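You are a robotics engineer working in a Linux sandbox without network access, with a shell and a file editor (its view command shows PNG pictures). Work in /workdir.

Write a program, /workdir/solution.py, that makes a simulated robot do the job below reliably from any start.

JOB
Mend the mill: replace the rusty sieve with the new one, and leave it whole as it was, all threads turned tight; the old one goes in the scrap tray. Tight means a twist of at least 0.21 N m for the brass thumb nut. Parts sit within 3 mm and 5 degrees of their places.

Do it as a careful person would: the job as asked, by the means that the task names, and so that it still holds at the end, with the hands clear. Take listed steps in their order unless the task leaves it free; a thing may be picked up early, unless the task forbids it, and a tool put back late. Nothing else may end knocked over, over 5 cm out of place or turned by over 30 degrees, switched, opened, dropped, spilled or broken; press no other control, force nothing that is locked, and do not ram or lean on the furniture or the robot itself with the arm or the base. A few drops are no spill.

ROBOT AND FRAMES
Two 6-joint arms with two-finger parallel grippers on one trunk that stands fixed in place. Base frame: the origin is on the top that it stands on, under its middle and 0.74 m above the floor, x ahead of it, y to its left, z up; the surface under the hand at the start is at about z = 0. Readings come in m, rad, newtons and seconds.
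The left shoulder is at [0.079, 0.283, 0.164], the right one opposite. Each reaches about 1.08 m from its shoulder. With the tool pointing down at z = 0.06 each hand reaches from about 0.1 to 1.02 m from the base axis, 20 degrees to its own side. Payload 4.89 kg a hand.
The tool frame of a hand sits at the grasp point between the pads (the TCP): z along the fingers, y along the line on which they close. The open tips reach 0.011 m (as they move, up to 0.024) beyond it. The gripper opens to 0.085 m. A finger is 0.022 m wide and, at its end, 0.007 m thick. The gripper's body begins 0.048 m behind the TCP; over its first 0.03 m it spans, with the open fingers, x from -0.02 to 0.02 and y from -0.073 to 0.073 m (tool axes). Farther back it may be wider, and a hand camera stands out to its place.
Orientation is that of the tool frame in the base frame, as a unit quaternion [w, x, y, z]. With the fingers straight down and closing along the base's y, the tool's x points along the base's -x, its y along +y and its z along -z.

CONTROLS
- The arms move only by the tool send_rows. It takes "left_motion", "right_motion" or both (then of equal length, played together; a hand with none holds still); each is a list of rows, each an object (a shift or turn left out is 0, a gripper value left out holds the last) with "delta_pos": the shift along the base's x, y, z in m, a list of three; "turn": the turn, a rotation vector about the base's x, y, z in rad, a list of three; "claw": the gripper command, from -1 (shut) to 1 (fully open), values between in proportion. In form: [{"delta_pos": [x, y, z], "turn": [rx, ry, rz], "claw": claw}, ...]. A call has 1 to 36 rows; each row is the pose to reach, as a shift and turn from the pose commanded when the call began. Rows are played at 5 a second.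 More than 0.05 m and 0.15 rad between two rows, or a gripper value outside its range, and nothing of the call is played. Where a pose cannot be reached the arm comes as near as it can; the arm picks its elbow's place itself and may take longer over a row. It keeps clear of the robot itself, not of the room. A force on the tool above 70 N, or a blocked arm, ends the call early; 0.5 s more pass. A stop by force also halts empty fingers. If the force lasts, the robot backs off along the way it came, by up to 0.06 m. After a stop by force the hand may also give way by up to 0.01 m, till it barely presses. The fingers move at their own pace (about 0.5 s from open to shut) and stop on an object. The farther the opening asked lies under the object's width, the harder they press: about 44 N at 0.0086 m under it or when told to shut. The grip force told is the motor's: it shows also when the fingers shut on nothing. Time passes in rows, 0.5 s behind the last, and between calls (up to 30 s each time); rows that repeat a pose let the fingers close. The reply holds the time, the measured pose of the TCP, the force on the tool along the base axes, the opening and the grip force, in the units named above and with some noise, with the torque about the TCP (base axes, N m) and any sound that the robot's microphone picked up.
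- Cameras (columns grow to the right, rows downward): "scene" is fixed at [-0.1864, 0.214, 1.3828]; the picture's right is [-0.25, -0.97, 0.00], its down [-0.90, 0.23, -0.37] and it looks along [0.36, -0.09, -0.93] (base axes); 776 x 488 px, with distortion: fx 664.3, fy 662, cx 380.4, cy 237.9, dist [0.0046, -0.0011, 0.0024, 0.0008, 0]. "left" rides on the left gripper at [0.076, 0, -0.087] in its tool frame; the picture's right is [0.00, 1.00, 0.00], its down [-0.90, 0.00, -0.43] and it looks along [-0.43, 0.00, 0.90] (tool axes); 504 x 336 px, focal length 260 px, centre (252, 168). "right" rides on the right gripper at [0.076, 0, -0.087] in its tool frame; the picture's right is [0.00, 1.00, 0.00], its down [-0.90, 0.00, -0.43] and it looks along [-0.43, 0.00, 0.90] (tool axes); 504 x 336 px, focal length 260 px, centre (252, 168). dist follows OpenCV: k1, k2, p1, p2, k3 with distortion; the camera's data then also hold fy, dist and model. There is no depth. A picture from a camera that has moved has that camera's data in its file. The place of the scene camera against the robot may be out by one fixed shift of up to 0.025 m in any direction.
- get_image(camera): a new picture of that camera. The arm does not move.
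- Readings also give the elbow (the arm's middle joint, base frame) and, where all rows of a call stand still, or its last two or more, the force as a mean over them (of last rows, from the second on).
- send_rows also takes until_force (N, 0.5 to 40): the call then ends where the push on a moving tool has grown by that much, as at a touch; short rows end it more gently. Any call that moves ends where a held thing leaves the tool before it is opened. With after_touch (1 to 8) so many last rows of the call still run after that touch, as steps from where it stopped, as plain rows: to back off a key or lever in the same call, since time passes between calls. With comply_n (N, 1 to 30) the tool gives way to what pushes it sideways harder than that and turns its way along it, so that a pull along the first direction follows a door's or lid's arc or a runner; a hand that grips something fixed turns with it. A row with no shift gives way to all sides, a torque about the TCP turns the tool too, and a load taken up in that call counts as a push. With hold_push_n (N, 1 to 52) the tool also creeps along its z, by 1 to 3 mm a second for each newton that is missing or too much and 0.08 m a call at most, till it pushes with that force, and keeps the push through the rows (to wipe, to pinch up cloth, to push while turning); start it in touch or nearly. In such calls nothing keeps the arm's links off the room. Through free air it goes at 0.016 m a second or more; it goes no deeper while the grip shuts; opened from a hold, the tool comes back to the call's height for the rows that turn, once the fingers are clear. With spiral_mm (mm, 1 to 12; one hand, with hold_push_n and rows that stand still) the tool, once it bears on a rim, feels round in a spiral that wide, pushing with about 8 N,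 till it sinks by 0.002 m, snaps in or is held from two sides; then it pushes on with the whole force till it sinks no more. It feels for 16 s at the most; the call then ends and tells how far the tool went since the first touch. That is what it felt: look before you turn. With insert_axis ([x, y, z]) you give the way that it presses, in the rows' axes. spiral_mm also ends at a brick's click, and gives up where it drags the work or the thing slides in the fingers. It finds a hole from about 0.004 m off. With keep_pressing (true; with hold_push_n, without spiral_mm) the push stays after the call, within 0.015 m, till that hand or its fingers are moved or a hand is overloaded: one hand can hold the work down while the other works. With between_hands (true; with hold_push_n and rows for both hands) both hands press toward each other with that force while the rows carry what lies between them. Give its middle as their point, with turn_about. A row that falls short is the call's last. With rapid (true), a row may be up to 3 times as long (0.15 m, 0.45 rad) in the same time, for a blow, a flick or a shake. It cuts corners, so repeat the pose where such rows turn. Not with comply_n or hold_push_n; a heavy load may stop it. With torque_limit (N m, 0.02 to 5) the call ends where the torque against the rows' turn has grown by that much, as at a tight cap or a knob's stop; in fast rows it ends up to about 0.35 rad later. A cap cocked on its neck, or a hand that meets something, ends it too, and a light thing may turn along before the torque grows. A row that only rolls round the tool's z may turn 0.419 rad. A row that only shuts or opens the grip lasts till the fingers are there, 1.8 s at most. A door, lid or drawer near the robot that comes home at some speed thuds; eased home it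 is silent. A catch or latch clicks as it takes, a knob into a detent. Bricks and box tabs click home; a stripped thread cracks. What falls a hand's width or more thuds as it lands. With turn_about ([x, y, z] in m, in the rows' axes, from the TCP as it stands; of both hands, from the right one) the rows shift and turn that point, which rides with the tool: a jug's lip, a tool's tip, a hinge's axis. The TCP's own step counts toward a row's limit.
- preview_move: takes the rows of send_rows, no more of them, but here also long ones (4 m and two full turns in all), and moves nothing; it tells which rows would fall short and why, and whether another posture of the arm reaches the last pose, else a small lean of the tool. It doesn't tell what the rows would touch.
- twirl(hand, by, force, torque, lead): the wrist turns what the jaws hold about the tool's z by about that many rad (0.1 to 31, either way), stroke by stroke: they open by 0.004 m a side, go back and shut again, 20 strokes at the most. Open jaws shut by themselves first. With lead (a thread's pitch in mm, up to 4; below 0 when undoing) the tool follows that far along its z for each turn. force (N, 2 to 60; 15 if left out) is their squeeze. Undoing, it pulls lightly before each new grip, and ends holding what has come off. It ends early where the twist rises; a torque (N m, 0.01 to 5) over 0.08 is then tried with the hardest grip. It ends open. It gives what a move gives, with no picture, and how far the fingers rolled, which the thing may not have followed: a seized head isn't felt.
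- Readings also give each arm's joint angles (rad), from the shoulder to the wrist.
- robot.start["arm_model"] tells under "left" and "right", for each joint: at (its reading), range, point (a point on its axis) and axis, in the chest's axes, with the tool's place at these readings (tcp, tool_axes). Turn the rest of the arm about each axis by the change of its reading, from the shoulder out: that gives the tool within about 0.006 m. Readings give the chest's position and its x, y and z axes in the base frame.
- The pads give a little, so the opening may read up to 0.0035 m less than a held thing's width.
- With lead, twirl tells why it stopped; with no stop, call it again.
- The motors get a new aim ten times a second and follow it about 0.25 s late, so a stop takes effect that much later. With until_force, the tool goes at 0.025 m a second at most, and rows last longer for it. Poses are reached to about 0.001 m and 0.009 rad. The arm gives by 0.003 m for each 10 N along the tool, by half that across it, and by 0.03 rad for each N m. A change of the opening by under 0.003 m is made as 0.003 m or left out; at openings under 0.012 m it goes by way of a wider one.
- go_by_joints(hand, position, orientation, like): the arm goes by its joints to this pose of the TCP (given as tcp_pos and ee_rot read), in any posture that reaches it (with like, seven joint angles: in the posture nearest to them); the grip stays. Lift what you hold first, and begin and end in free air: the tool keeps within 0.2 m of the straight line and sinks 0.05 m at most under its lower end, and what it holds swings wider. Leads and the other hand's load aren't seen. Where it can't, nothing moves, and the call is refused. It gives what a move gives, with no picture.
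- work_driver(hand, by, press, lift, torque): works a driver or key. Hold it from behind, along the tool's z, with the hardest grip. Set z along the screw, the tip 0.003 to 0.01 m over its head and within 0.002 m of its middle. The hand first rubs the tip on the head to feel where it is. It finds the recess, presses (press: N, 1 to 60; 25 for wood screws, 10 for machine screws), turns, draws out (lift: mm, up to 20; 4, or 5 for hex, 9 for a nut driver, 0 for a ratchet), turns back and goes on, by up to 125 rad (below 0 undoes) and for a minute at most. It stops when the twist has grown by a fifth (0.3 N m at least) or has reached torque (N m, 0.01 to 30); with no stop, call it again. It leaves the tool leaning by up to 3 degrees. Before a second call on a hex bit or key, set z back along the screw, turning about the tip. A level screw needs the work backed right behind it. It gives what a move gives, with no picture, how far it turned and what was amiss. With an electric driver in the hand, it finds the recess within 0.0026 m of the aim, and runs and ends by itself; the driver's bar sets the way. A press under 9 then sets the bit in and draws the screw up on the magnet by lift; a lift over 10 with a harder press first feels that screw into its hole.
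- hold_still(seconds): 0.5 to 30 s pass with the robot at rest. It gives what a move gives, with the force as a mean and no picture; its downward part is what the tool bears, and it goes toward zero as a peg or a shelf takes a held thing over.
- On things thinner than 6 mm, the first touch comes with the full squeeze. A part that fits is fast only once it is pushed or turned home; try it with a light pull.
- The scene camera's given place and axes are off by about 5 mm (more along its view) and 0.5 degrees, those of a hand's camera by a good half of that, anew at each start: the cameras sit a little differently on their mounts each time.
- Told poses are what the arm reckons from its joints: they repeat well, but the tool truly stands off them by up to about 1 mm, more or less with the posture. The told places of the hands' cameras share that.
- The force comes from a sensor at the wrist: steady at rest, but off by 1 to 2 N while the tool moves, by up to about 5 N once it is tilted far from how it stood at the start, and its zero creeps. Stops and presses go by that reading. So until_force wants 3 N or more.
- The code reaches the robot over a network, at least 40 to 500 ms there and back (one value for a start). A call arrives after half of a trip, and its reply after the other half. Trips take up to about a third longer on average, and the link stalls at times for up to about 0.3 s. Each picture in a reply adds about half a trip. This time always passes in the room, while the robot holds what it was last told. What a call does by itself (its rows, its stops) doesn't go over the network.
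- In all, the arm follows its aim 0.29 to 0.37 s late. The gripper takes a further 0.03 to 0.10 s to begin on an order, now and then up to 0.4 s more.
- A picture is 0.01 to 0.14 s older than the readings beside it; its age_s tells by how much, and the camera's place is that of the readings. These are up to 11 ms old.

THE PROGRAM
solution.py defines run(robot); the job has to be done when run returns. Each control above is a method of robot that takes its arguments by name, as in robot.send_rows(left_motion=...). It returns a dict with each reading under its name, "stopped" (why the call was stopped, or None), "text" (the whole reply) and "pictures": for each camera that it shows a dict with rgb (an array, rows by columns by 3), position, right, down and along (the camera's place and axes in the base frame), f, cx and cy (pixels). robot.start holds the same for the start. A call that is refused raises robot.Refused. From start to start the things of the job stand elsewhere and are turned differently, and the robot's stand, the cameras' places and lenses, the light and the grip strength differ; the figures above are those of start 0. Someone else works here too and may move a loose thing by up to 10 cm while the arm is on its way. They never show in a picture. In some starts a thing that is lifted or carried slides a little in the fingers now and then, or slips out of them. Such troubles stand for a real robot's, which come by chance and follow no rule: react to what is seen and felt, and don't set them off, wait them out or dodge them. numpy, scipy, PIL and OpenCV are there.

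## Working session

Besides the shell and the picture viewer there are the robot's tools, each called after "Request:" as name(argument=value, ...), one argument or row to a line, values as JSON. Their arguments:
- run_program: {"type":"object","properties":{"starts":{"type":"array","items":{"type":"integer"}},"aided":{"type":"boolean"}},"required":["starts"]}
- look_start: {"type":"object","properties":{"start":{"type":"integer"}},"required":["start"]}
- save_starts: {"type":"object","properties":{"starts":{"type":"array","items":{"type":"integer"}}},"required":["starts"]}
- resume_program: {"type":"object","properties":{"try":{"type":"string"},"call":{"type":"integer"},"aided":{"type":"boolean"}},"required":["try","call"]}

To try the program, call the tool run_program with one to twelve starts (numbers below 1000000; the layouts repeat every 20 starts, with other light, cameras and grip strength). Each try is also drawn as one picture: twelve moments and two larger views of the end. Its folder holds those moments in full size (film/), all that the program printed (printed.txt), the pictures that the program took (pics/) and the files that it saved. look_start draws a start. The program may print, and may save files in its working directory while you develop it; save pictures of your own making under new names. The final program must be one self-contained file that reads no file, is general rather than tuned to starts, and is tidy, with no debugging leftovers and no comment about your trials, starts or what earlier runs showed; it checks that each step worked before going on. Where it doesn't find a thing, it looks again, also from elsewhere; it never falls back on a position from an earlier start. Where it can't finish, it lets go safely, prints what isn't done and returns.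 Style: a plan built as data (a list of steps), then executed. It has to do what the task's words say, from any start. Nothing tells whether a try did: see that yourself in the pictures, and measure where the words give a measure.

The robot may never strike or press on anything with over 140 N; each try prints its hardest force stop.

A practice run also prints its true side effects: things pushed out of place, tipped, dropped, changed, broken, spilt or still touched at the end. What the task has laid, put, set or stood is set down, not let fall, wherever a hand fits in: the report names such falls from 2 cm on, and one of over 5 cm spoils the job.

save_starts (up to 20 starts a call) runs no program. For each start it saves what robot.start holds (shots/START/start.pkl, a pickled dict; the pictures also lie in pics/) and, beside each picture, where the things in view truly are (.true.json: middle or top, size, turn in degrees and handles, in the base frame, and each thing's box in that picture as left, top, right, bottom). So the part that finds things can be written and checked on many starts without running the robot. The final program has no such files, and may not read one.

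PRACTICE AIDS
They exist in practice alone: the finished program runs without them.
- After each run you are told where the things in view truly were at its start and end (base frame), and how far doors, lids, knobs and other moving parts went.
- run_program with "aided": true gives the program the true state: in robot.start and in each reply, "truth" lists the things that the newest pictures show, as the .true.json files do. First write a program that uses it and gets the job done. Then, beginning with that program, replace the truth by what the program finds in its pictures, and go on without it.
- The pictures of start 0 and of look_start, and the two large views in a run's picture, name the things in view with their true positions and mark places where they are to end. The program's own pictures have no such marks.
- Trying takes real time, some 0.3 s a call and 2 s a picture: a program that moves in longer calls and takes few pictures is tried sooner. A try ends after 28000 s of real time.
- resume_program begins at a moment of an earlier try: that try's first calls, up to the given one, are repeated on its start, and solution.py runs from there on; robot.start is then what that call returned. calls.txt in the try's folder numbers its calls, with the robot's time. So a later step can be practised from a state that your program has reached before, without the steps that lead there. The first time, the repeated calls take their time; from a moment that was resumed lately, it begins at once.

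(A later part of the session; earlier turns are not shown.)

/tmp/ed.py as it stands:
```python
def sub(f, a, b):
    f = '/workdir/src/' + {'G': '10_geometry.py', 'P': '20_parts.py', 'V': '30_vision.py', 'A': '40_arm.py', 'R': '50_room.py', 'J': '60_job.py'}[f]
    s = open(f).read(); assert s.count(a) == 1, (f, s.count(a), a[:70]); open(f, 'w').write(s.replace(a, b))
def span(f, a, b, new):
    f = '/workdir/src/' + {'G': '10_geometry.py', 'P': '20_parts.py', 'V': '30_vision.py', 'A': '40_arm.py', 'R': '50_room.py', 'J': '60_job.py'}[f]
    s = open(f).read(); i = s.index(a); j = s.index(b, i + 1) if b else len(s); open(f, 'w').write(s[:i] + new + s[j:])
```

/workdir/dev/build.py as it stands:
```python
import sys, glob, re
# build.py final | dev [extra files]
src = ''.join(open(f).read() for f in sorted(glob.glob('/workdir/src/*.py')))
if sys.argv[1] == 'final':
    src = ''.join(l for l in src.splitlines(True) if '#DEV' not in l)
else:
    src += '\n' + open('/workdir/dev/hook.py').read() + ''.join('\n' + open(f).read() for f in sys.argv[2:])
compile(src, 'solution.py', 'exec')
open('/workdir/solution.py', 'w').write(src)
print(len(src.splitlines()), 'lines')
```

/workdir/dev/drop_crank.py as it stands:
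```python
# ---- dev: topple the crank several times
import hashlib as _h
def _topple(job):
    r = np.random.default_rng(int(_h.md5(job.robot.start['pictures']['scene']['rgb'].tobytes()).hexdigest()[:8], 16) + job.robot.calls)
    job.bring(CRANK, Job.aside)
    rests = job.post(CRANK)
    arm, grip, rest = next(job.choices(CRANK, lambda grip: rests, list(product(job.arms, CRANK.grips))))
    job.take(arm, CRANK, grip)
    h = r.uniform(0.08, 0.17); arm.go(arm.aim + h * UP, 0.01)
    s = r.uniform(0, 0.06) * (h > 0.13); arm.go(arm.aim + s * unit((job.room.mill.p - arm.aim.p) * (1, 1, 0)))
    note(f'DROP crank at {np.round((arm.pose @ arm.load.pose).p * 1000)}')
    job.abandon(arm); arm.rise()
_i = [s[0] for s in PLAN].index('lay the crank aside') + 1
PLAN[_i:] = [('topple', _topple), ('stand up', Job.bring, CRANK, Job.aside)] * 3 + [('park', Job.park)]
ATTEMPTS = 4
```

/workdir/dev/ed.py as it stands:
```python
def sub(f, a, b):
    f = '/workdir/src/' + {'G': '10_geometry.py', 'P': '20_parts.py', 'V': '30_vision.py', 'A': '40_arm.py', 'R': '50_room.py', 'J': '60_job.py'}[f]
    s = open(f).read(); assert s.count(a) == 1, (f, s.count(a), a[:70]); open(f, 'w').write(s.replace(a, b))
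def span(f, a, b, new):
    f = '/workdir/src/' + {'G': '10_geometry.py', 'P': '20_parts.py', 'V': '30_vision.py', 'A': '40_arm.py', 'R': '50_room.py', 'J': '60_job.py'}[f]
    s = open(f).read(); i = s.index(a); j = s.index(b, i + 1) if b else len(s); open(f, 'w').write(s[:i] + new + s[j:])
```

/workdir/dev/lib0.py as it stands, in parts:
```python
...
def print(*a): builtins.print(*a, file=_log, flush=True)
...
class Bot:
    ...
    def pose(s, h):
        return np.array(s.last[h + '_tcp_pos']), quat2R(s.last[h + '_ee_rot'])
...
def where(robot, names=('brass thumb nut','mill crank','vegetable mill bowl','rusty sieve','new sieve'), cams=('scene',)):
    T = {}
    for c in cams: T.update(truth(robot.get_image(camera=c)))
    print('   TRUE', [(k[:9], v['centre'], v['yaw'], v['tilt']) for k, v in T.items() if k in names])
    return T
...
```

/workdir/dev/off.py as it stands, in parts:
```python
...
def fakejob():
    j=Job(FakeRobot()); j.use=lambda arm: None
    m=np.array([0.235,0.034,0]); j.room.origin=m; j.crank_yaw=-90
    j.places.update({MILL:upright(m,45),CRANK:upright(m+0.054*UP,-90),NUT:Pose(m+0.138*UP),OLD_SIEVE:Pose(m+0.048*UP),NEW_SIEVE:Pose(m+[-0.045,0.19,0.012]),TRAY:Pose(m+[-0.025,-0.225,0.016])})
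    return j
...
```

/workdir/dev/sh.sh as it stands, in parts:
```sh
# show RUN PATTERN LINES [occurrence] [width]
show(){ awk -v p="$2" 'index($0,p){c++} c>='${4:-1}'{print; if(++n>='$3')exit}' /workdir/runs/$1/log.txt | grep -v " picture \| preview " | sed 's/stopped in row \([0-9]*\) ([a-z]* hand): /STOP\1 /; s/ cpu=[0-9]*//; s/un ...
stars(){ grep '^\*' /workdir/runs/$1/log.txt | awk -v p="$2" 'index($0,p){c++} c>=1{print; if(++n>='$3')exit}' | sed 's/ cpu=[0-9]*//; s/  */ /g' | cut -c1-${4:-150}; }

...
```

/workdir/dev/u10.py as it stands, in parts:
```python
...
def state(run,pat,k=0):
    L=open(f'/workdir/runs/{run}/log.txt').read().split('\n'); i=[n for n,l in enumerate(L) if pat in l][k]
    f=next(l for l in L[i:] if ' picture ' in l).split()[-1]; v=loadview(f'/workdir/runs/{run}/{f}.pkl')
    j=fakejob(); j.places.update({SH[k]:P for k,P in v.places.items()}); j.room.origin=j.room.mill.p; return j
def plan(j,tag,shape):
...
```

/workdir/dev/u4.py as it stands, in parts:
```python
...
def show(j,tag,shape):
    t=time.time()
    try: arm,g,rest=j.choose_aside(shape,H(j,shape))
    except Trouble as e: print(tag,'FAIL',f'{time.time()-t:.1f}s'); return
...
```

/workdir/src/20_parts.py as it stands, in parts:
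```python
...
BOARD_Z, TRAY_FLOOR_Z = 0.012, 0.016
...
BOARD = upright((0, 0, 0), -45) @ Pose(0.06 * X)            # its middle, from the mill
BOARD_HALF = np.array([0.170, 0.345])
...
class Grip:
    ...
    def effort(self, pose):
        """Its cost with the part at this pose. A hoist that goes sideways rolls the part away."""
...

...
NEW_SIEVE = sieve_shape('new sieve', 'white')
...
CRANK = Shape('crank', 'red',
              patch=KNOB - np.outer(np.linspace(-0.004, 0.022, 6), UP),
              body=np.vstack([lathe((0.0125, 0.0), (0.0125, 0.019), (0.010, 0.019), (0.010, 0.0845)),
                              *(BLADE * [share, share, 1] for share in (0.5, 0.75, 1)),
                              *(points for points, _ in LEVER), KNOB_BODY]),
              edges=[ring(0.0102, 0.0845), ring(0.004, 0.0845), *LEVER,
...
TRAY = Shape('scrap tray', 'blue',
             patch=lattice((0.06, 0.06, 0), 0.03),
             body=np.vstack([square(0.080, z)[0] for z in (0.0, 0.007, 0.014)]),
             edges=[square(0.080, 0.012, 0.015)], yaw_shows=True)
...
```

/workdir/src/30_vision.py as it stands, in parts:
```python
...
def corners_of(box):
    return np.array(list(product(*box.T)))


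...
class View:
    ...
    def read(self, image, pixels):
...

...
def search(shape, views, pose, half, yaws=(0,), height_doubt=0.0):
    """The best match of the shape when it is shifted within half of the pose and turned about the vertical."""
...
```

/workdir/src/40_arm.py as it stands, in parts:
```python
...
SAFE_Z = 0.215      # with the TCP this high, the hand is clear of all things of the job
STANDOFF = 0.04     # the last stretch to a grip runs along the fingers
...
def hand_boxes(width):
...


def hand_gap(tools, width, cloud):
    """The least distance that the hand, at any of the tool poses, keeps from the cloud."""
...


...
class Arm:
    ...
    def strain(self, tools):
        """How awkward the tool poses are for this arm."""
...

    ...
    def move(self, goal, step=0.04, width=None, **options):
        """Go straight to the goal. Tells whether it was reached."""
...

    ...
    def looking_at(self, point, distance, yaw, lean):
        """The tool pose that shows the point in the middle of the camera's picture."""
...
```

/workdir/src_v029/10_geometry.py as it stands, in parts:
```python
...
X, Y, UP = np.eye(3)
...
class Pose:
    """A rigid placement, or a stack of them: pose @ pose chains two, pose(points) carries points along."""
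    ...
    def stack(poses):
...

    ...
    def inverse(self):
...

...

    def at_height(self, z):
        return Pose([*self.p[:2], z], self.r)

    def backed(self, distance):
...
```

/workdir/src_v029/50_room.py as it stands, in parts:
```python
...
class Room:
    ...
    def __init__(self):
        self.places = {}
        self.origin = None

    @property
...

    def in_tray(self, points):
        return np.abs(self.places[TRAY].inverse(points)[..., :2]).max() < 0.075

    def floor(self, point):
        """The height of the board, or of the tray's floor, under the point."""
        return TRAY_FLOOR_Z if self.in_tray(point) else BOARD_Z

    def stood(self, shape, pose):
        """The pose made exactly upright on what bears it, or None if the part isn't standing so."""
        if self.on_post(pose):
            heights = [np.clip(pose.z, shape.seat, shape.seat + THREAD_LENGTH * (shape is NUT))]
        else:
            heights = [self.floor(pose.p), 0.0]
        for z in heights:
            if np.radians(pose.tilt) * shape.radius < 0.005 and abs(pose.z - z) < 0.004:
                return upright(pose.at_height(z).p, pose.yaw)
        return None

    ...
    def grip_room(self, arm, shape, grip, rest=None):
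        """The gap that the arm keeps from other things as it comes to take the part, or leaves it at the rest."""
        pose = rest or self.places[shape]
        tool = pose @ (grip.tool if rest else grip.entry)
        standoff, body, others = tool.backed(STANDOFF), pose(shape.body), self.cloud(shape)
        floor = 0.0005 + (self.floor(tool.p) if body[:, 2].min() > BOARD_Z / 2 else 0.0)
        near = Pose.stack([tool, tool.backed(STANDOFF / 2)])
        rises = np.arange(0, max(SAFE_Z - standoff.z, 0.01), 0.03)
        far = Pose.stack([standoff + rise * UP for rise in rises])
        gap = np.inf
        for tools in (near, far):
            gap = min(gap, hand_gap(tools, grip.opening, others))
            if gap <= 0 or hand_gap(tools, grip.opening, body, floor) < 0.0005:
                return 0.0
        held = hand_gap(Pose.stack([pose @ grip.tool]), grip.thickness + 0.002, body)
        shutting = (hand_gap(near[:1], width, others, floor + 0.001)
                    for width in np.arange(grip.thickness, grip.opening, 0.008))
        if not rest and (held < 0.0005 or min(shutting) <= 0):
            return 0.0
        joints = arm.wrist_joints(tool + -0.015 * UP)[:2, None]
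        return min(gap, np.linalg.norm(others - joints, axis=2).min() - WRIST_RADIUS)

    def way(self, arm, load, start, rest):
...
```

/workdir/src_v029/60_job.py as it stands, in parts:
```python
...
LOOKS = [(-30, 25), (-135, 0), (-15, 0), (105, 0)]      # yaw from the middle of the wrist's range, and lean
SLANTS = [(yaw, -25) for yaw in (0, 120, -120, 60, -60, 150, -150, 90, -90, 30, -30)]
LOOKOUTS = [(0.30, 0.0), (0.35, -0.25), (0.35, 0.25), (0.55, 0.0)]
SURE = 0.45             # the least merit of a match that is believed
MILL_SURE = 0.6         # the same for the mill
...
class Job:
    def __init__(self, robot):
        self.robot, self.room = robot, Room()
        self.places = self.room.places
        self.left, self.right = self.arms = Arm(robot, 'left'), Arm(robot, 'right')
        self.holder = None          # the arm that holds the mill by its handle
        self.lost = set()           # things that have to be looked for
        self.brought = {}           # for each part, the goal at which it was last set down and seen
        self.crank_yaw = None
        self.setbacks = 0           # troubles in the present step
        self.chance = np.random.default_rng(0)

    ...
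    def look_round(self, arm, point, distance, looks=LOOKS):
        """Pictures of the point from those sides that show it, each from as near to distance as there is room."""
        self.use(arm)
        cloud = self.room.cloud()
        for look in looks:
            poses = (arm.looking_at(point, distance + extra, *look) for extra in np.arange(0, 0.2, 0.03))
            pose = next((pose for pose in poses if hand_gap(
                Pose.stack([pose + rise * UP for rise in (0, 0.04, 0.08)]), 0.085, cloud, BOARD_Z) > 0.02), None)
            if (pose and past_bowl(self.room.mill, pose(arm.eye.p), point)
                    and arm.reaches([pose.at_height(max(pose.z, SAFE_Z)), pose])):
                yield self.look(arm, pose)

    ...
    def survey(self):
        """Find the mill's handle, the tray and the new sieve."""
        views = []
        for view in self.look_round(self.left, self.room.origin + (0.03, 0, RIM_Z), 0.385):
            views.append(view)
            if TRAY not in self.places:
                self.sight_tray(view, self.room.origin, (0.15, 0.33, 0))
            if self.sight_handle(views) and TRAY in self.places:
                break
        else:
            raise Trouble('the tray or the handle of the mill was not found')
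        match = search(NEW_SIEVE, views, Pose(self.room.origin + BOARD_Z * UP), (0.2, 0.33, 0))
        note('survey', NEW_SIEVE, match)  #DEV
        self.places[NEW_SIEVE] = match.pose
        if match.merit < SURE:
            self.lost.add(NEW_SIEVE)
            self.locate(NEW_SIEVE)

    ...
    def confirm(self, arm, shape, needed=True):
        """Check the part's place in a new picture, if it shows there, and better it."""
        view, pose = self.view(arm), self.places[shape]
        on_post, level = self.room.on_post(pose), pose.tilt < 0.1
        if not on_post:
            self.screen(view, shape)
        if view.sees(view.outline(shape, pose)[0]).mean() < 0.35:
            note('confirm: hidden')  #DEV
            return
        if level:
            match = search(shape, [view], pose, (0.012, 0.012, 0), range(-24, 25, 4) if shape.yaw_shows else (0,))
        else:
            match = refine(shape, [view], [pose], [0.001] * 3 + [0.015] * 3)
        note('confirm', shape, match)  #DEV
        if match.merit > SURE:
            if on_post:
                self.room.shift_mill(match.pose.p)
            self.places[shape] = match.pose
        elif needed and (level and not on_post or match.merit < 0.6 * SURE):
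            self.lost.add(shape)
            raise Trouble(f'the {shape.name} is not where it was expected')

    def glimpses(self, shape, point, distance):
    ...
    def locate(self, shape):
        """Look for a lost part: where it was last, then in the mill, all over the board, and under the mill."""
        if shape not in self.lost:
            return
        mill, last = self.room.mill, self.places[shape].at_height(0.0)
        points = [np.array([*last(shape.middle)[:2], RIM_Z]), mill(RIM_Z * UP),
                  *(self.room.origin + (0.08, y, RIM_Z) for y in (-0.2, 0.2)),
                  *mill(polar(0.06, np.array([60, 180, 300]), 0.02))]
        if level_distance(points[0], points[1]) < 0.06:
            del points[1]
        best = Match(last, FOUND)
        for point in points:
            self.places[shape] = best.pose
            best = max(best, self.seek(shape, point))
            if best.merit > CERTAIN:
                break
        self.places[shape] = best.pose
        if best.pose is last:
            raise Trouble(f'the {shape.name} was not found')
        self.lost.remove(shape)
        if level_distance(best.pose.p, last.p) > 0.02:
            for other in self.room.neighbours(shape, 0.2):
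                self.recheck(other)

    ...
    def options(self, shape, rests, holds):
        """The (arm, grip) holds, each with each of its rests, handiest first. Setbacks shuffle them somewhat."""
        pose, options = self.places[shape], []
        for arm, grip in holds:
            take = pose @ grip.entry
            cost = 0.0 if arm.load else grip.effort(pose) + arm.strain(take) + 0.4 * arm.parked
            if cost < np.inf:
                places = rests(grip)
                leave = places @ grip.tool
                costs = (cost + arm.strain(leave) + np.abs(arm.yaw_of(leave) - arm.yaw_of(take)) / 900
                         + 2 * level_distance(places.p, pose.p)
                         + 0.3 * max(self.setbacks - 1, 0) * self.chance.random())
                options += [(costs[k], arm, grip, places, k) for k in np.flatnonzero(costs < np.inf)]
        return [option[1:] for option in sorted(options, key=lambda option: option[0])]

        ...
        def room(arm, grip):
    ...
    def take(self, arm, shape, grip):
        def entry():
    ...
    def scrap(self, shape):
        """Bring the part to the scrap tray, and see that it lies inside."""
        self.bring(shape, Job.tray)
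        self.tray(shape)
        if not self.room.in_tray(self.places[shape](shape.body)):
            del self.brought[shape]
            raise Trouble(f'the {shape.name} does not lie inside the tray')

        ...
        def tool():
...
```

```bash
cd /workdir && python3 - <<'E'
import sys; sys.path.insert(0,'dev')
from ed import *
sub('R',"        self.origin = None\n","        self.origin = None      # where the mill was first seen\n        self.board = None\n")
span('R',"    def in_tray(","    def stood(",'''    def in_tray(self, points):
        return np.abs(self.places[TRAY].inverse(points)[..., :2]).max(-1) < 0.075

    def floor(self, points):
        """The height of the table, the board or the tray's floor under each of the points."""
        on_board = (np.abs(self.board.inverse(points)[..., :2]) < BOARD_HALF + 0.005).all(-1)
        return np.where(self.in_tray(points), TRAY_FLOOR_Z, BOARD_Z * on_board)

    def hand_height(self, tools, width):
        """The least height of the hand over the floor, at any of the tool poses."""
        corners = tools(np.vstack([corners_of(box) for box in hand_boxes(width)]))
        return (corners[..., 2] - self.floor(corners)).min()

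''')
span('R',"        floor = 0.0005 +","        joints = arm",'''        near = Pose.stack([tool, tool.backed(STANDOFF / 2)])
        rises = np.arange(0, max(SAFE_Z - standoff.z, 0.01), 0.03)
        far = Pose.stack([standoff + rise * UP for rise in rises])
        if self.hand_height(near, grip.opening) < 0.001:
            return 0.0
        gap = np.inf
        for tools in (near, far):
            gap = min(gap, hand_gap(tools, grip.opening, others))
            if gap <= 0 or hand_gap(tools, grip.opening, body) < 0.0005:
                return 0.0
        held = hand_gap(Pose.stack([pose @ grip.tool]), grip.thickness + 0.002, body)
        shutting = (min(hand_gap(near[:1], width, others), self.hand_height(near[:1], width) - 0.0015)
                    for width in np.arange(grip.thickness, grip.opening, 0.008))
        if not rest and (held < 0.0005 or min(shutting) <= 0):
            return 0.0
''')
span('J',"            pose = next((pose for pose in poses if hand_gap(","            if (pose and past_bowl",'''            pose = next((pose for pose in poses if pose.z > 0.055 and hand_gap(
                Pose.stack([pose + rise * UP for rise in (0, 0.04, 0.08)]), 0.085, cloud) > 0.02), None)
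''')
sub('J',"if not self.room.in_tray(self.places[shape](shape.body)):","if not self.room.in_tray(self.places[shape](shape.body)).all():")
sub('J',"        match = search(NEW_SIEVE, views, Pose(self.room.origin","        self.room.board = self.room.mill @ BOARD\n        match = search(NEW_SIEVE, views, Pose(self.room.origin")
E
sed -i 's/    return j$/    j.room.board=j.room.mill@BOARD\n    return j/' dev/off.py
sed -i 's/j.room.origin=j.room.mill.p; return j/j.room.origin=j.room.mill.p; j.room.board=j.room.mill@BOARD; return j/' dev/u10.py
cat > /tmp/c.py <<'E'
exec(open('/workdir/dev/u10.py').read().rsplit('if __name__',1)[0])
j=fakejob()
for a in j.arms:
  for look in LOOKS+SLANTS[:2]:
    for d in (0.15,0.27):
        P=a.looking_at(np.array([0.4,0,0.01]),d,*look); c=P(np.vstack([corners_of(b) for b in hand_boxes(0.085)])); print(look,d,round(float(P.z),3),round(c[:,2].min(),3),end=' | ')
  break
print()
for s,p in ((89,'did not get to'),(94,'did not get to'),(96,'did not get to'),(85,'no room'),(87,'no room')):
    j=state(f'029_start{s}',p); print(j.places[CRANK].p*1000,j.places[CRANK].tilt); show(j,s,CRANK)
E
python3 /tmp/c.py
```

```text
(-30, 25) 0.15 0.049 0.035 | (-30, 25) 0.27 0.169 0.155 | (-135, 0) 0.15 0.059 0.048 | (-135, 0) 0.27 0.167 0.157 | (-15, 0) 0.15 0.059 0.048 | (-15, 0) 0.27 0.167 0.157 | (105, 0) 0.15 0.059 0.048 | (105, 0) 0.27 0.167 0.157 | (0, -25) 0.15 0.059 0.045 | (0, -25) 0.27 0.135 0.121 | (120, -25) 0.15 0.059 0.045 | (120, -25) 0.27 0.135 0.121 | 
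[ 534.69 -301.23   45.37] 115.7481745524239
89 right thick 0.02 cost 0.80 entry 56 take 54/56 leave 75/60 [ 160. -260.   12.] 0 room 0.03 0.0278 exits 1 0.9s
[452.9  -93.42  54.89] 124.523032932829
94 right thick 0.02 cost 0.50 entry 28 take 124/28 leave 75/5 [ 174.07 -207.47   61.67] 115 room 0.01 0.03 exits 1 1.8s
[484.62 332.37  44.79] 115.40532289409522
96 left thick 0.02 cost 0.80 entry 56 take -62/56 leave 45/60 [160. 260.  12.] 0 room 0.03 0.03 exits 1 0.8s
[212.21 234.43  58.89] 116.2964242610822
85 left thick 0.02 cost 0.80 entry 48 take -69/48 leave 75/80 [120. 260.  12.] 0 room 0.0083 0.03 exits 1 1.4s
[ 372.87 -320.46   57.6 ] 112.50390299926006
87 right thick 0.02 cost 0.80 entry 43 take -33/43 leave -45/70 [ 160. -260.   12.] 0 room 0.0023 0.0229 exits 1 1.0s
```

```bash
cd /workdir && python3 - <<'E'
import sys; sys.path.insert(0,'dev')
from ed import *
sub('J',"if pose.z > 0.055 and hand_gap(","if pose.z > LOWEST_LOOK and hand_gap(")
sub('J',"SURE = 0.45  ","LOWEST_LOOK = 0.05      # the least height of the TCP while a picture is taken\nSURE = 0.45  ")
sub('J',"        self.crank_yaw = None\n","        self.missed = []            # tool poses at which the fingers failed to get a part\n        self.crank_yaw = None\n")
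sub('J',"""            cost = 0.0 if arm.load else grip.effort(pose) + arm.strain(take) + 0.4 * arm.parked
""","""            misses = sum(take.resembles(tool) for tool in self.missed)
            cost = 0.0 if arm.load else grip.effort(pose) + arm.strain(take) + 0.4 * arm.parked + 2 * misses
""")
sub('J',"""        self.lost.add(shape)
        if arm.move(entry(), 0.01""","""        self.lost.add(shape)
        self.missed.append(entry())
        if arm.move(entry(), 0.01""")
sub('J',"""        self.lost.remove(shape)
        self.confirm(arm, shape, needed""","""        self.lost.remove(shape)
        self.missed.pop()
        self.confirm(arm, shape, needed""")
sub('G',"    def at_height(self, z):","""    def resembles(self, other):
        return np.linalg.norm(self.p - other.p) < 0.005 and np.abs(self.r - other.r).max() < 0.25

    def at_height(self, z):""")
E
cat dev/u15.py | head -40; timeout 500 python3 dev/u15.py 1 25 | tail -27 | cut -c1-150
```

```text
exec(open('/workdir/dev/u4.py').read().split("if __name__")[0])
# lying cranks all over the right half of the board; natural rest poses are taken from runs
import re
rng=np.random.default_rng(int(sys.argv[1]))
from scipy.spatial import ConvexHull
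B=CRANK.body; hull=ConvexHull(B); com=np.array([0.018,0,0.048])
def settle(R):
    n=R.T@-UP
    for _ in range(3000):
        h=(B-com)@n; w=np.exp((h-h.max())/0.0003); p=((B-com)*w[:,None]).sum(0)/w.sum(); n=unit(n-0.3*(p-n*(p@n)))
    return Rotation.align_vectors([-UP],[n])[0].as_matrix()
for k in range(int(sys.argv[2])):
    j=fakejob(); o=j.room.origin; j.places[OLD_SIEVE]=Pose(j.places[TRAY].p); j.places[NEW_SIEVE]=Pose(o+0.048*UP); j.places[NUT]=Pose(o+[0.12,-0.11,0.012])
    while True:
        R=turn(UP,rng.uniform(0,360))@settle(Rotation.random(1,rng).as_matrix()[0]); P=Pose(r=R); xy=np.array([0.13,-0.23])+rng.normal(size=2)*0.045
        P=P+np.r_[o[:2]+xy-P(com)[:2],BOARD_Z-P(B)[:,2].min()]
        if P.tilt>5 and cKDTree(j.room.cloud(CRANK)).query(P(B))[0].min()>0.004 and (P(B)[:,0]-o[0]-0.25-0.37*P(B)[:,2]).max()<0: break
    out=f'{np.round(xy*1000)}'
    for move in range(4):
        j.places[CRANK]=P; t=time.time()
        try: arm,g,rest=j.choose_aside(CRANK,H(j,CRANK))
        except Trouble: out+=' FAIL'; break
        a,b=P@g.tool,rest@g.tool
        out+=f' | {P.tilt:.0f}@{bearing(P.r[:,2]):.0f} {arm.side[0]} {arm.yaw_of(a):.0f}/{180-a.tilt:.0f}>{arm.yaw_of(b):.0f}/{180-b.tilt:.0f} {np.round((rest.p-o)[:2]*1000)} {time.time()-t:.0f}s'
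        if rest.tilt<1: out+=' OK'; break
        S=settle(rest.r); zr=bearing(rest.r[:,2])-bearing(S[:,2]); Q=Pose(r=turn(UP,zr+rng.normal()*8)@S)
        P=Q+np.r_[rest(com)[:2]-Q(com)[:2]+rng.normal(size=2)*0.008,BOARD_Z-Q(B)[:,2].min()]
    print(out,flush=True)
[ 150. -254.] | 116@82 r 82/56>75/60 [ 160. -260.] 0s OK
[ 170. -278.] | 117@-12 r 155/30>105/5 [ 146. -207.] 1s | 117@-68 r 112/57>75/60 [ 120. -260.] 0s OK
[ 125. -250.] | 116@-45 r 130/48>-75/80 [ 120. -260.] 1s OK
[ 161. -259.] | 115@-14 r 155/26>105/5 [ 146. -207.] 2s | 116@-75 r 105/56>75/60 [ 120. -260.] 1s OK
[  98. -209.] | 116@-9 r 167/44>-75/80 [ 120. -260.] 4s OK
[ 158. -115.] | 117@-93 r 86/47>-75/70 [ 160. -220.] 1s OK
[ 114. -206.] | 115@-63 r -63/55>75/60 [ 160. -220.] 1s OK
[ 153. -249.] | 117@130 r 130/47>75/70 [ 160. -260.] 1s OK
[ 103. -278.] | 116@175 r 175/46>75/70 [ 160. -260.] 1s OK
[ 140. -198.] | 117@93 r -87/47>-75/70 [ 160. -240.] 1s OK
[ 127. -225.] | 116@175 r 175/56>75/60 [ 160. -240.] 1s OK
[ 155. -278.] | 117@-86 r 94/57>-75/60 [ 160. -240.] 1s OK
[ 119. -255.] | 116@-116 r 65/46>75/70 [ 120. -260.] 1s OK
[ 134. -238.] | 116@-94 r 86/56>75/60 [ 120. -260.] 1s OK
[ 158. -246.] | 116@2 r -7/30>-75/15 [ 146. -207.] 2s | 116@-72 r 107/56>75/60 [ 120. -260.] 1s OK
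[ 133. -210.] | 116@-95 r 85/46>-75/70 [ 160. -220.] 1s OK
[ 145. -341.] | 117@150 r -30/47>-75/70 [ 160. -260.] 1s OK
[ 150. -221.] | 116@-172 r 9/46>75/70 [ 120. -260.] 1s OK
[ 102. -266.] | 116@-12 r 166/53>-75/70 [ 160. -260.] 1s OK
[  89. -238.] | 115@-86 r 95/35>-75/80 [ 120. -260.] 1s OK
[ 169. -245.] | 116@-82 r 98/56>75/60 [ 120. -260.] 1s OK
[ 151. -196.] | 115@125 r 124/52>75/70 [ 120. -260.] 1s OK
[ 130. -185.] | 116@96 r -97/30>75/5 [ 134. -207.] 2s | 117@-112 r 68/57>75/60 [ 120. -260.] 1s OK
[ 125. -242.] | 116@-107 r 73/56>75/60 [ 120. -260.] 1s OK
[ 163. -292.] | 116@-121 r 59/56>-75/60 [ 160. -240.] 1s OK
```

```bash
cd /workdir && python3 dev/build.py dev dev/drop_crank.py && python3 -c "import ast;ast.parse(open('solution.py').read())" && cat dev/drop_real.py
```

```text
1753 lines
# ---- dev: deliberate drops after a random way from lift-off
import hashlib as _h
_D = {'rng': None, 'plan': None, 'left': None}
_carry, _send = Job.carry, Arm.send
def _dcarry(self, arm, rest, goal):
    if _D['rng'] is None:
        r = _D['rng'] = np.random.default_rng(int(_h.md5(self.robot.start['pictures']['scene']['rgb'].tobytes()).hexdigest()[:8], 16))
        keys = [('thumb nut', 'off'), ('crank', 'off'), ('rusty sieve', 'off'), ('new sieve', 'on'), ('crank', 'on'), ('thumb nut', 'on')]
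        _D['plan'] = {keys[k]: round(r.uniform(0.04, 0.22), 3) for k in r.choice(6, 2, replace=False, p=WEIGHTS)}; note(f"DROP plan {_D['plan']}")
    key = (arm.load.shape.name, 'on' if self.room.on_post(rest) else 'off')
    _D['left'] = _D['plan'].pop(key, None); _D['key'] = key
    try: _carry(self, arm, rest, goal)
    finally: _D['left'] = None
def _dsend(self, poses, width=None, **options):
    if _D['left'] is not None and self.load:
        for i, P in enumerate(poses):
            prev = poses[i - 1] if i else self.aim; d = np.linalg.norm(P.p - prev.p)
            if d > _D['left']:
                s = _D['left'] / d; _D['left'] = None
                _send(self, poses[:i] + [Pose(prev.p + s * (P.p - prev.p), P.r)] * 2, width, **options)
                note(f"DROP {_D['key']} at {np.round((self.pose @ self.load.pose).p * 1000)}")
                _send(self, [self.aim], self.load.grip.thickness + 0.008)
            _D['left'] -= d
    return _send(self, poses, width, **options)
Job.carry, Arm.send = _dcarry, _dsend
WEIGHTS = [0.1, 0.25, 0.15, 0.15, 0.25, 0.1]
ATTEMPTS = 6
```

Request:
run_program(
  starts=[85,87,89,94,96,97],
  aided=true,
)

```text
start 85: the program ran to its end; ended at 1104 s after 478 calls; force stops 0; side effects: none; picture: runs/030_start85/film.png
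truly, at the start (base frame, m): vegetable mill bowl middle [0.267, 0.079, 0.085], turned -91.0 degrees; new sieve middle [0.202, 0.247, 0.024], turned -91.0 degrees; mill crank middle [0.242, 0.039, 0.114], turned -91.0 degrees; brass thumb nut middle [0.242, 0.056, 0.146], turned -91.0 degrees; rusty sieve middle [0.242, 0.056, 0.06], turned -91.0 degrees; scrap top [0.212, -0.168, 0.016], turned -91.0 degrees; leaflet middle [0.599, 0.098, 0.133], turned -89.0 degrees; mill board middle [0.302, 0.055, 0.006], turned -91.0 degrees; scrap tray middle [0.212, -0.168, 0.021], turned -91.0 degrees; cheese mill middle [0.835, -0.288, 0.245], turned 90.0 degrees
truly, at the end (base frame, m): vegetable mill bowl middle [0.266, 0.08, 0.085], turned -92.0 degrees; new sieve middle [0.202, 0.247, 0.024], turned -91.0 degrees; mill crank middle [0.367, 0.301, 0.072], turned -53.0 degrees; brass thumb nut middle [0.36, -0.129, 0.021], turned 13.0 degrees; rusty sieve middle [0.242, 0.057, 0.06], turned -92.0 degrees; nutcracker lever middle [0.807, -0.465, 0.286], turned to 0.0 degrees (shut 0.0, open 77.0)
truly, parts that move: nutcracker lever turns from 0 (shut) to 77 (open) degrees: 0 at the start, 0 to 0 on the way, 0 at the end; cheese mill crank turns from 0 (shut) to 360 (open) degrees: -0 at the start, -0 to -0 on the way, -0 at the end
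stand up: the crank is stuck
The mill is mended.

start 87: the program ran to its end; ended at 1778 s after 846 calls; force stops 0; side effects: none; picture: runs/030_start87/film.png
truly, at the start (base frame, m): vegetable mill bowl middle [0.309, 0.02, 0.085], turned -88.0 degrees; new sieve middle [0.234, 0.184, 0.024], turned -88.0 degrees; mill crank middle [0.286, -0.021, 0.114], turned -88.0 degrees; brass thumb nut middle [0.286, -0.004, 0.146], turned -88.0 degrees; rusty sieve middle [0.286, -0.004, 0.06], turned -88.0 degrees; scrap top [0.269, -0.23, 0.016], turned -88.0 degrees; leaflet middle [0.653, 0.01, 0.133], turned -91.0 degrees; cheese mill middle [0.885, -0.338, 0.245], turned 90.0 degrees; scrap tray middle [0.269, -0.23, 0.021], turned -88.0 degrees; cheese dish middle [0.885, -0.25, 0.14], turned 90.0 degrees; mill board middle [0.346, -0.002, 0.006], turned -88.0 degrees; spinner crank middle [0.945, 0.007, 0.282], turned to -0.0 degrees (shut 0.0, open 360.0)
truly, at the end (base frame, m): vegetable mill bowl middle [0.309, 0.02, 0.085], turned -88.0 degrees; new sieve middle [0.234, 0.184, 0.024], turned -88.0 degrees; mill crank middle [0.43, -0.253, 0.072], turned 151.0 degrees; brass thumb nut middle [0.426, -0.18, 0.021], turned 17.0 degrees; rusty sieve middle [0.286, -0.004, 0.06], turned -88.0 degrees; scrap top [0.269, -0.232, 0.016], turned -88.0 degrees; scrap tray middle [0.269, -0.232, 0.021], turned -88.0 degrees
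truly, parts that move: spinner crank turns from 0 (shut) to 360 (open) degrees: -0 at the start, -0 to -0 on the way, -0 at the end; nutcracker lever turns from 0 (shut) to 77 (open) degrees: 0 at the start, 0 to 0 on the way, 0 at the end; spinner lid turns from 0 (shut) to 95 (open) degrees: -0 at the start, -0 to -0 on the way, -0 at the end; spinner basket turns from 0 (shut) to 360 (open) degrees: -0 at the start, -0 to -0 on the way, -0 at the end
topple: the crank slipped out of the fingers
The mill is mended.

start 89: the program ran to its end; ended at 1993 s after 911 calls; force stops 0; side effects: none; picture: runs/030_start89/film.png
truly, at the start (base frame, m): vegetable mill bowl middle [0.311, 0.046, 0.085], turned -91.0 degrees; new sieve middle [0.245, 0.213, 0.024], turned -91.0 degrees; mill crank middle [0.286, 0.006, 0.114], turned -91.0 degrees; brass thumb nut middle [0.287, 0.023, 0.146], turned -91.0 degrees; rusty sieve middle [0.287, 0.023, 0.06], turned -91.0 degrees; scrap top [0.258, -0.202, 0.016], turned -91.0 degrees; leaflet middle [0.66, -0.123, 0.133], turned -88.0 degrees; cheese mill middle [0.885, -0.338, 0.245], turned 90.0 degrees; cheese dish middle [0.885, -0.25, 0.14], turned 90.0 degrees; scrap tray middle [0.258, -0.202, 0.021], turned -91.0 degrees; mill board middle [0.347, 0.022, 0.006], turned -91.0 degrees; spinner lid middle [0.947, -0.04, 0.243], turned to -0.0 degrees (shut 0.0, open 95.0)
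truly, at the end (base frame, m): vegetable mill bowl middle [0.31, 0.047, 0.085], turned -91.0 degrees; new sieve middle [0.245, 0.213, 0.024], turned -91.0 degrees; mill crank middle [0.513, -0.048, 0.076], turned -6.0 degrees; brass thumb nut middle [0.408, -0.155, 0.021], turned 15.0 degrees; rusty sieve middle [0.285, 0.023, 0.06], turned -91.0 degrees; scrap top [0.258, -0.202, 0.016], turned -91.0 degrees; scrap tray middle [0.258, -0.202, 0.021], turned -91.0 degrees
truly, parts that move: spinner lid turns from 0 (shut) to 95 (open) degrees: -0 at the start, -0 to -0 on the way, -0 at the end; nutcracker lever turns from 0 (shut) to 77 (open) degrees: 0 at the start, 0 to 0 on the way, 0 at the end; spinner basket turns from 0 (shut) to 360 (open) degrees: -0 at the start, -0 to -0 on the way, -0 at the end; spinner crank turns from 0 (shut) to 360 (open) degrees: -0 at the start, -0 to -0 on the way, -0 at the end
stand up: the crank was not found
stand up: the crank was not found
stand up: the crank was not found
stand up: the crank was not found
Not done: stand up; park

start 94: the program ran to its end; ended at 1303 s after 643 calls; force stops 0; side effects: vm crank was dropped, not set down; picture: runs/030_start94/film.png
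truly, at the start (base frame, m): vegetable mill bowl middle [0.265, 0.062, 0.085], turned -92.0 degrees; new sieve middle [0.202, 0.231, 0.024], turned -92.0 degrees; mill crank middle [0.24, 0.022, 0.114], turned -92.0 degrees; brass thumb nut middle [0.24, 0.039, 0.146], turned -92.0 degrees; rusty sieve middle [0.24, 0.039, 0.06], turned -92.0 degrees; scrap top [0.208, -0.185, 0.016], turned -92.0 degrees; leaflet middle [0.601, -0.006, 0.133], turned -90.0 degrees
truly, at the end (base frame, m): vegetable mill bowl middle [0.265, 0.062, 0.085], turned -91.0 degrees; new sieve middle [0.202, 0.231, 0.024], turned -92.0 degrees; mill crank middle [0.42, -0.213, 0.072], turned 23.0 degrees; brass thumb nut middle [0.364, -0.14, 0.021], turned 11.0 degrees; rusty sieve middle [0.24, 0.039, 0.06], turned -91.0 degrees; nutcracker lever middle [0.807, -0.465, 0.286], turned to 0.0 degrees (shut 0.0, open 77.0); cheese mill middle [0.835, -0.288, 0.245], turned 90.0 degrees
truly, parts that move: nutcracker lever turns from 0 (shut) to 77 (open) degrees: 0 at the start, 0 to 0 on the way, 0 at the end; cheese mill crank turns from 0 (shut) to 360 (open) degrees: -0 at the start, -0 to -0 on the way, -0 at the end; cheese mill lid turns from 0 (shut) to 100 (open) degrees: -0 at the start, -0 to -0 on the way, -0 at the end
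topple: the crank slipped out of the fingers
topple: the crank slipped out of the fingers
The mill is mended.

start 96: the program ran to its end; ended at 1913 s after 750 calls; force stops 0; side effects: none; picture: runs/030_start96/film.png
truly, at the start (base frame, m): vegetable mill bowl middle [0.263, 0.041, 0.085], turned -87.0 degrees; new sieve middle [0.185, 0.203, 0.024], turned -87.0 degrees; mill crank middle [0.241, -0.001, 0.114], turned -87.0 degrees; brass thumb nut middle [0.24, 0.016, 0.146], turned -87.0 degrees; rusty sieve middle [0.24, 0.016, 0.06], turned -87.0 degrees; scrap top [0.226, -0.21, 0.016], turned -87.0 degrees; leaflet middle [0.605, 0.03, 0.133], turned -90.0 degrees; cheese mill middle [0.835, -0.288, 0.245], turned 90.0 degrees; nutcracker lever middle [0.807, -0.465, 0.286], turned to 0.0 degrees (shut 0.0, open 77.0); cheese dish middle [0.835, -0.2, 0.14], turned 90.0 degrees; spinner crank middle [0.895, 0.058, 0.282], turned to -0.0 degrees (shut 0.0, open 360.0)
truly, at the end (base frame, m): vegetable mill bowl middle [0.263, 0.04, 0.085], turned -86.0 degrees; new sieve middle [0.185, 0.203, 0.024], turned -87.0 degrees; mill crank middle [0.382, -0.096, 0.072], turned -143.0 degrees; brass thumb nut middle [0.395, -0.186, 0.021], turned 39.0 degrees; rusty sieve middle [0.241, 0.015, 0.06], turned -87.0 degrees; nutcracker lever middle [0.807, -0.465, 0.286], turned to 0.0 degrees (shut 0.0, open 77.0); scrap tray middle [0.226, -0.21, 0.021], turned -87.0 degrees; cheese mill middle [0.835, -0.288, 0.245], turned 90.0 degrees
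truly, parts that move: nutcracker lever turns from 0 (shut) to 77 (open) degrees: 0 at the start, 0 to 0 on the way, 0 at the end; spinner crank turns from 0 (shut) to 360 (open) degrees: -0 at the start, -0 to -0 on the way, -0 at the end; cheese mill crank turns from 0 (shut) to 360 (open) degrees: -0 at the start, -0 to -0 on the way, -0 at the end; spinner lid turns from 0 (shut) to 95 (open) degrees: -0 at the start, -0 to -0 on the way, -0 at the end; spinner basket turns from 0 (shut) to 360 (open) degrees: -0 at the start, -0 to -0 on the way, -0 at the end
unscrew the thumb nut: the thumb nut slipped out of the fingers
lay the thumb nut aside: the thumb nut slipped out of the fingers
topple: the crank slipped out of the fingers
topple: the right hand was held up on its way
The mill is mended.

start 97: the program ran to its end; ended at 1070 s after 502 calls; force stops 0; side effects: none; picture: runs/030_start97/film.png
truly, at the start (base frame, m): vegetable mill bowl middle [0.259, 0.054, 0.085], turned -90.0 degrees; new sieve middle [0.19, 0.22, 0.024], turned -90.0 degrees; mill crank middle [0.235, 0.013, 0.114], turned -90.0 degrees; brass thumb nut middle [0.235, 0.03, 0.146], turned -90.0 degrees; rusty sieve middle [0.235, 0.03, 0.06], turned -90.0 degrees; scrap top [0.21, -0.195, 0.016], turned -90.0 degrees; leaflet middle [0.582, 0.012, 0.133], turned -89.0 degrees
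truly, at the end (base frame, m): vegetable mill bowl middle [0.259, 0.054, 0.085], turned -90.0 degrees; new sieve middle [0.19, 0.22, 0.024], turned -90.0 degrees; mill crank middle [0.376, -0.228, 0.072], turned -173.0 degrees; brass thumb nut middle [0.353, -0.085, 0.021], turned 52.0 degrees; rusty sieve middle [0.235, 0.03, 0.06], turned -90.0 degrees; nutcracker lever middle [0.807, -0.465, 0.286], turned to 0.0 degrees (shut 0.0, open 77.0); cheese mill middle [0.835, -0.288, 0.245], turned 90.0 degrees
truly, parts that move: nutcracker lever turns from 0 (shut) to 77 (open) degrees: 0 at the start, 0 to 0 on the way, 0 at the end; cheese mill crank turns from 0 (shut) to 360 (open) degrees: -0 at the start, -0 to -0 on the way, -0 at the end
lay the crank aside: the crank slipped out of the fingers
The mill is mended.
```

```bash
cd /workdir && . dev/sh.sh; for s in 85 89 94; do echo "== $s"; story 030_start$s | tail -22; done
```

```text
== 85
* DROP crank at [360. 311. 97.]
*   seen crank p=[381 291 57] yaw=-76 tilt=68 merit=0.92 ERR=[ 0 -0 -0] tt=68
* recheck new sieve p=[202 247 12. ] yaw=0 tilt=0 merit=1.11 ERR=[0 0 0. ] tt=0
* choose left m 0.005 take -69/34 leave -77/40 exits 1 crank p=[360 311 12. ] yaw=-61 tilt=0 
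*   seen crank p=[355 315 11] yaw=-53 tilt=0 merit=1.01 ERR=[ 0 0 -0] tt=0
* DROP crank at [336. 271. 174.]
*   seen crank p=[324 274 11] yaw=-60 tilt=0 merit=1.00 ERR=[ 1 -0 -0] tt=0
* DROP crank at [381. 311. 142.]
*   seen crank p=[380 292 57] yaw=-89 tilt=68 merit=0.92 ERR=[ 1 -0 -0] tt=68
* choose left m 0.005 take -81/34 leave -77/40 exits 1 crank p=[360 311 12. ] yaw=-61 tilt=0 
* !!!!! stand up: the crank is stuck
*   seen crank p=[385 295 57] yaw=-87 tilt=68 merit=0.96 ERR=[ 1 0 -0] tt=68
* choose left m 0.005 take -79/34 leave -77/40 exits 1 crank p=[360 311 12. ] yaw=-61 tilt=0 
*   seen crank p=[357 315 11] yaw=-53 tilt=0 merit=1.01 ERR=[ 1. 0 -0] tt=0
== 89
* DROP crank at [ 446. -235. 137.]
*   seen crank p=[ 504 -366 45] yaw=136 tilt=116 merit=0.80 ERR=[ 0 1 -0] tt=116
* recheck thumb nut p=[ 407 -154. 12. ] yaw=179 tilt=0 merit=0.94 ERR=[-0 1. -0] tt=0
* choose right m 0.005 take 40/47 leave -76/70 exits 1 crank p=[ 447 -235 12. ] yaw=-1 tilt=0 
*   seen crank p=[ 445 -234 11] yaw=-11 tilt=0 merit=0.99 ERR=[-0 1 -0] tt=0
* DROP crank at [ 446. -234. 133.]
*   seen crank p=[ 423 -251 11] yaw=-42 tilt=0 merit=0.99 ERR=[-1 1 -0] tt=0
* recheck thumb nut p=[ 407 -153 12. ] yaw=179 tilt=0 merit=0.93 ERR=[-0 1 -0] tt=0
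* DROP crank at [448. -54. 105.]
*   seen crank p=[445 -48 71] yaw=-17 tilt=63 merit=0.42 ERR=[-6 3 8] tt=48
* !!!!! stand up: the crank was not found
*   seen crank p=[446. -61 65] yaw=-16 tilt=62 merit=0.45 ERR=[-6 -3 2] tt=48
* !!!!! stand up: the crank was not found
*   seen crank p=[445 -52 63. ] yaw=-11 tilt=61 merit=0.47 ERR=[-6 0 1] tt=48
*   seen crank p=[452 -51 42] yaw=-17 tilt=41 merit=0.44 ERR=[-9. 4 0] tt=48
* !!!!! stand up: the crank was not found
*   seen crank p=[453. -51 42] yaw=-13 tilt=40 merit=0.45 ERR=[-9. 3 2] tt=48
* !!!!! stand up: the crank was not found
== 94
* DROP crank at [ 401. -213. 179.]
*   seen crank p=[ 501 -305 46] yaw=147 tilt=116 merit=0.76 ERR=[ 0 -1 1] tt=116
* recheck thumb nut p=[ 363 -140 12. ] yaw=177 tilt=0 merit=0.92 ERR=[-0 -0 -0] tt=0
* choose right m 0.005 take 52/56 leave 73/60 exits 1 crank p=[ 403 -219 12. ] yaw=148 tilt=0 
*   seen crank p=[ 402 -222 12] yaw=146 tilt=0 merit=1.01 ERR=[-0 -1 0] tt=0
* !!!!! topple: the crank slipped out of the fingers
*   seen crank p=[ 331. -282 60. ] yaw=46 tilt=105 merit=0.88 ERR=[-0. -1 0] tt=106
* recheck thumb nut p=[ 363 -140 12. ] yaw=177 tilt=0 merit=0.92 ERR=[-0 -0 -0] tt=0
* choose right m 0.005 take -40/49 leave -47/60 exits 1 crank p=[ 403 -219 12. ] yaw=28 tilt=0 
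*   seen crank p=[ 402 -220 12] yaw=22 tilt=0 merit=1.01 ERR=[ 0 -0 0] tt=0
* !!!!! topple: the crank slipped out of the fingers
*   seen crank p=[ 384 -231 12] yaw=23 tilt=0 merit=0.97 ERR=[-0 -1 0] tt=0
* recheck thumb nut p=[ 363 -140 12. ] yaw=177 tilt=0 merit=0.95 ERR=[-0 -0 -0] tt=0
* DROP crank at [403. -41. 136.]
*   seen crank p=[388 -48 12] yaw=28 tilt=0 merit=0.99 ERR=[ 0 -1. 0] tt=0
* DROP crank at [ 403. -220. 140.]
*   seen crank p=[ 378 -186 57. ] yaw=-22 tilt=115 merit=0.79 ERR=[-1 -2 -0] tt=115
* recheck thumb nut p=[ 363 -140 12. ] yaw=177 tilt=0 merit=0.80 ERR=[-0 -0 -0] tt=0
* choose right m 0.005 take -114/38 leave -47/80 exits 1 crank p=[ 403 -219 12. ] yaw=28 tilt=0 
*   seen crank p=[ 404 -220 12] yaw=23 tilt=0 merit=0.99 ERR=[ 0 -0 0] tt=0
```

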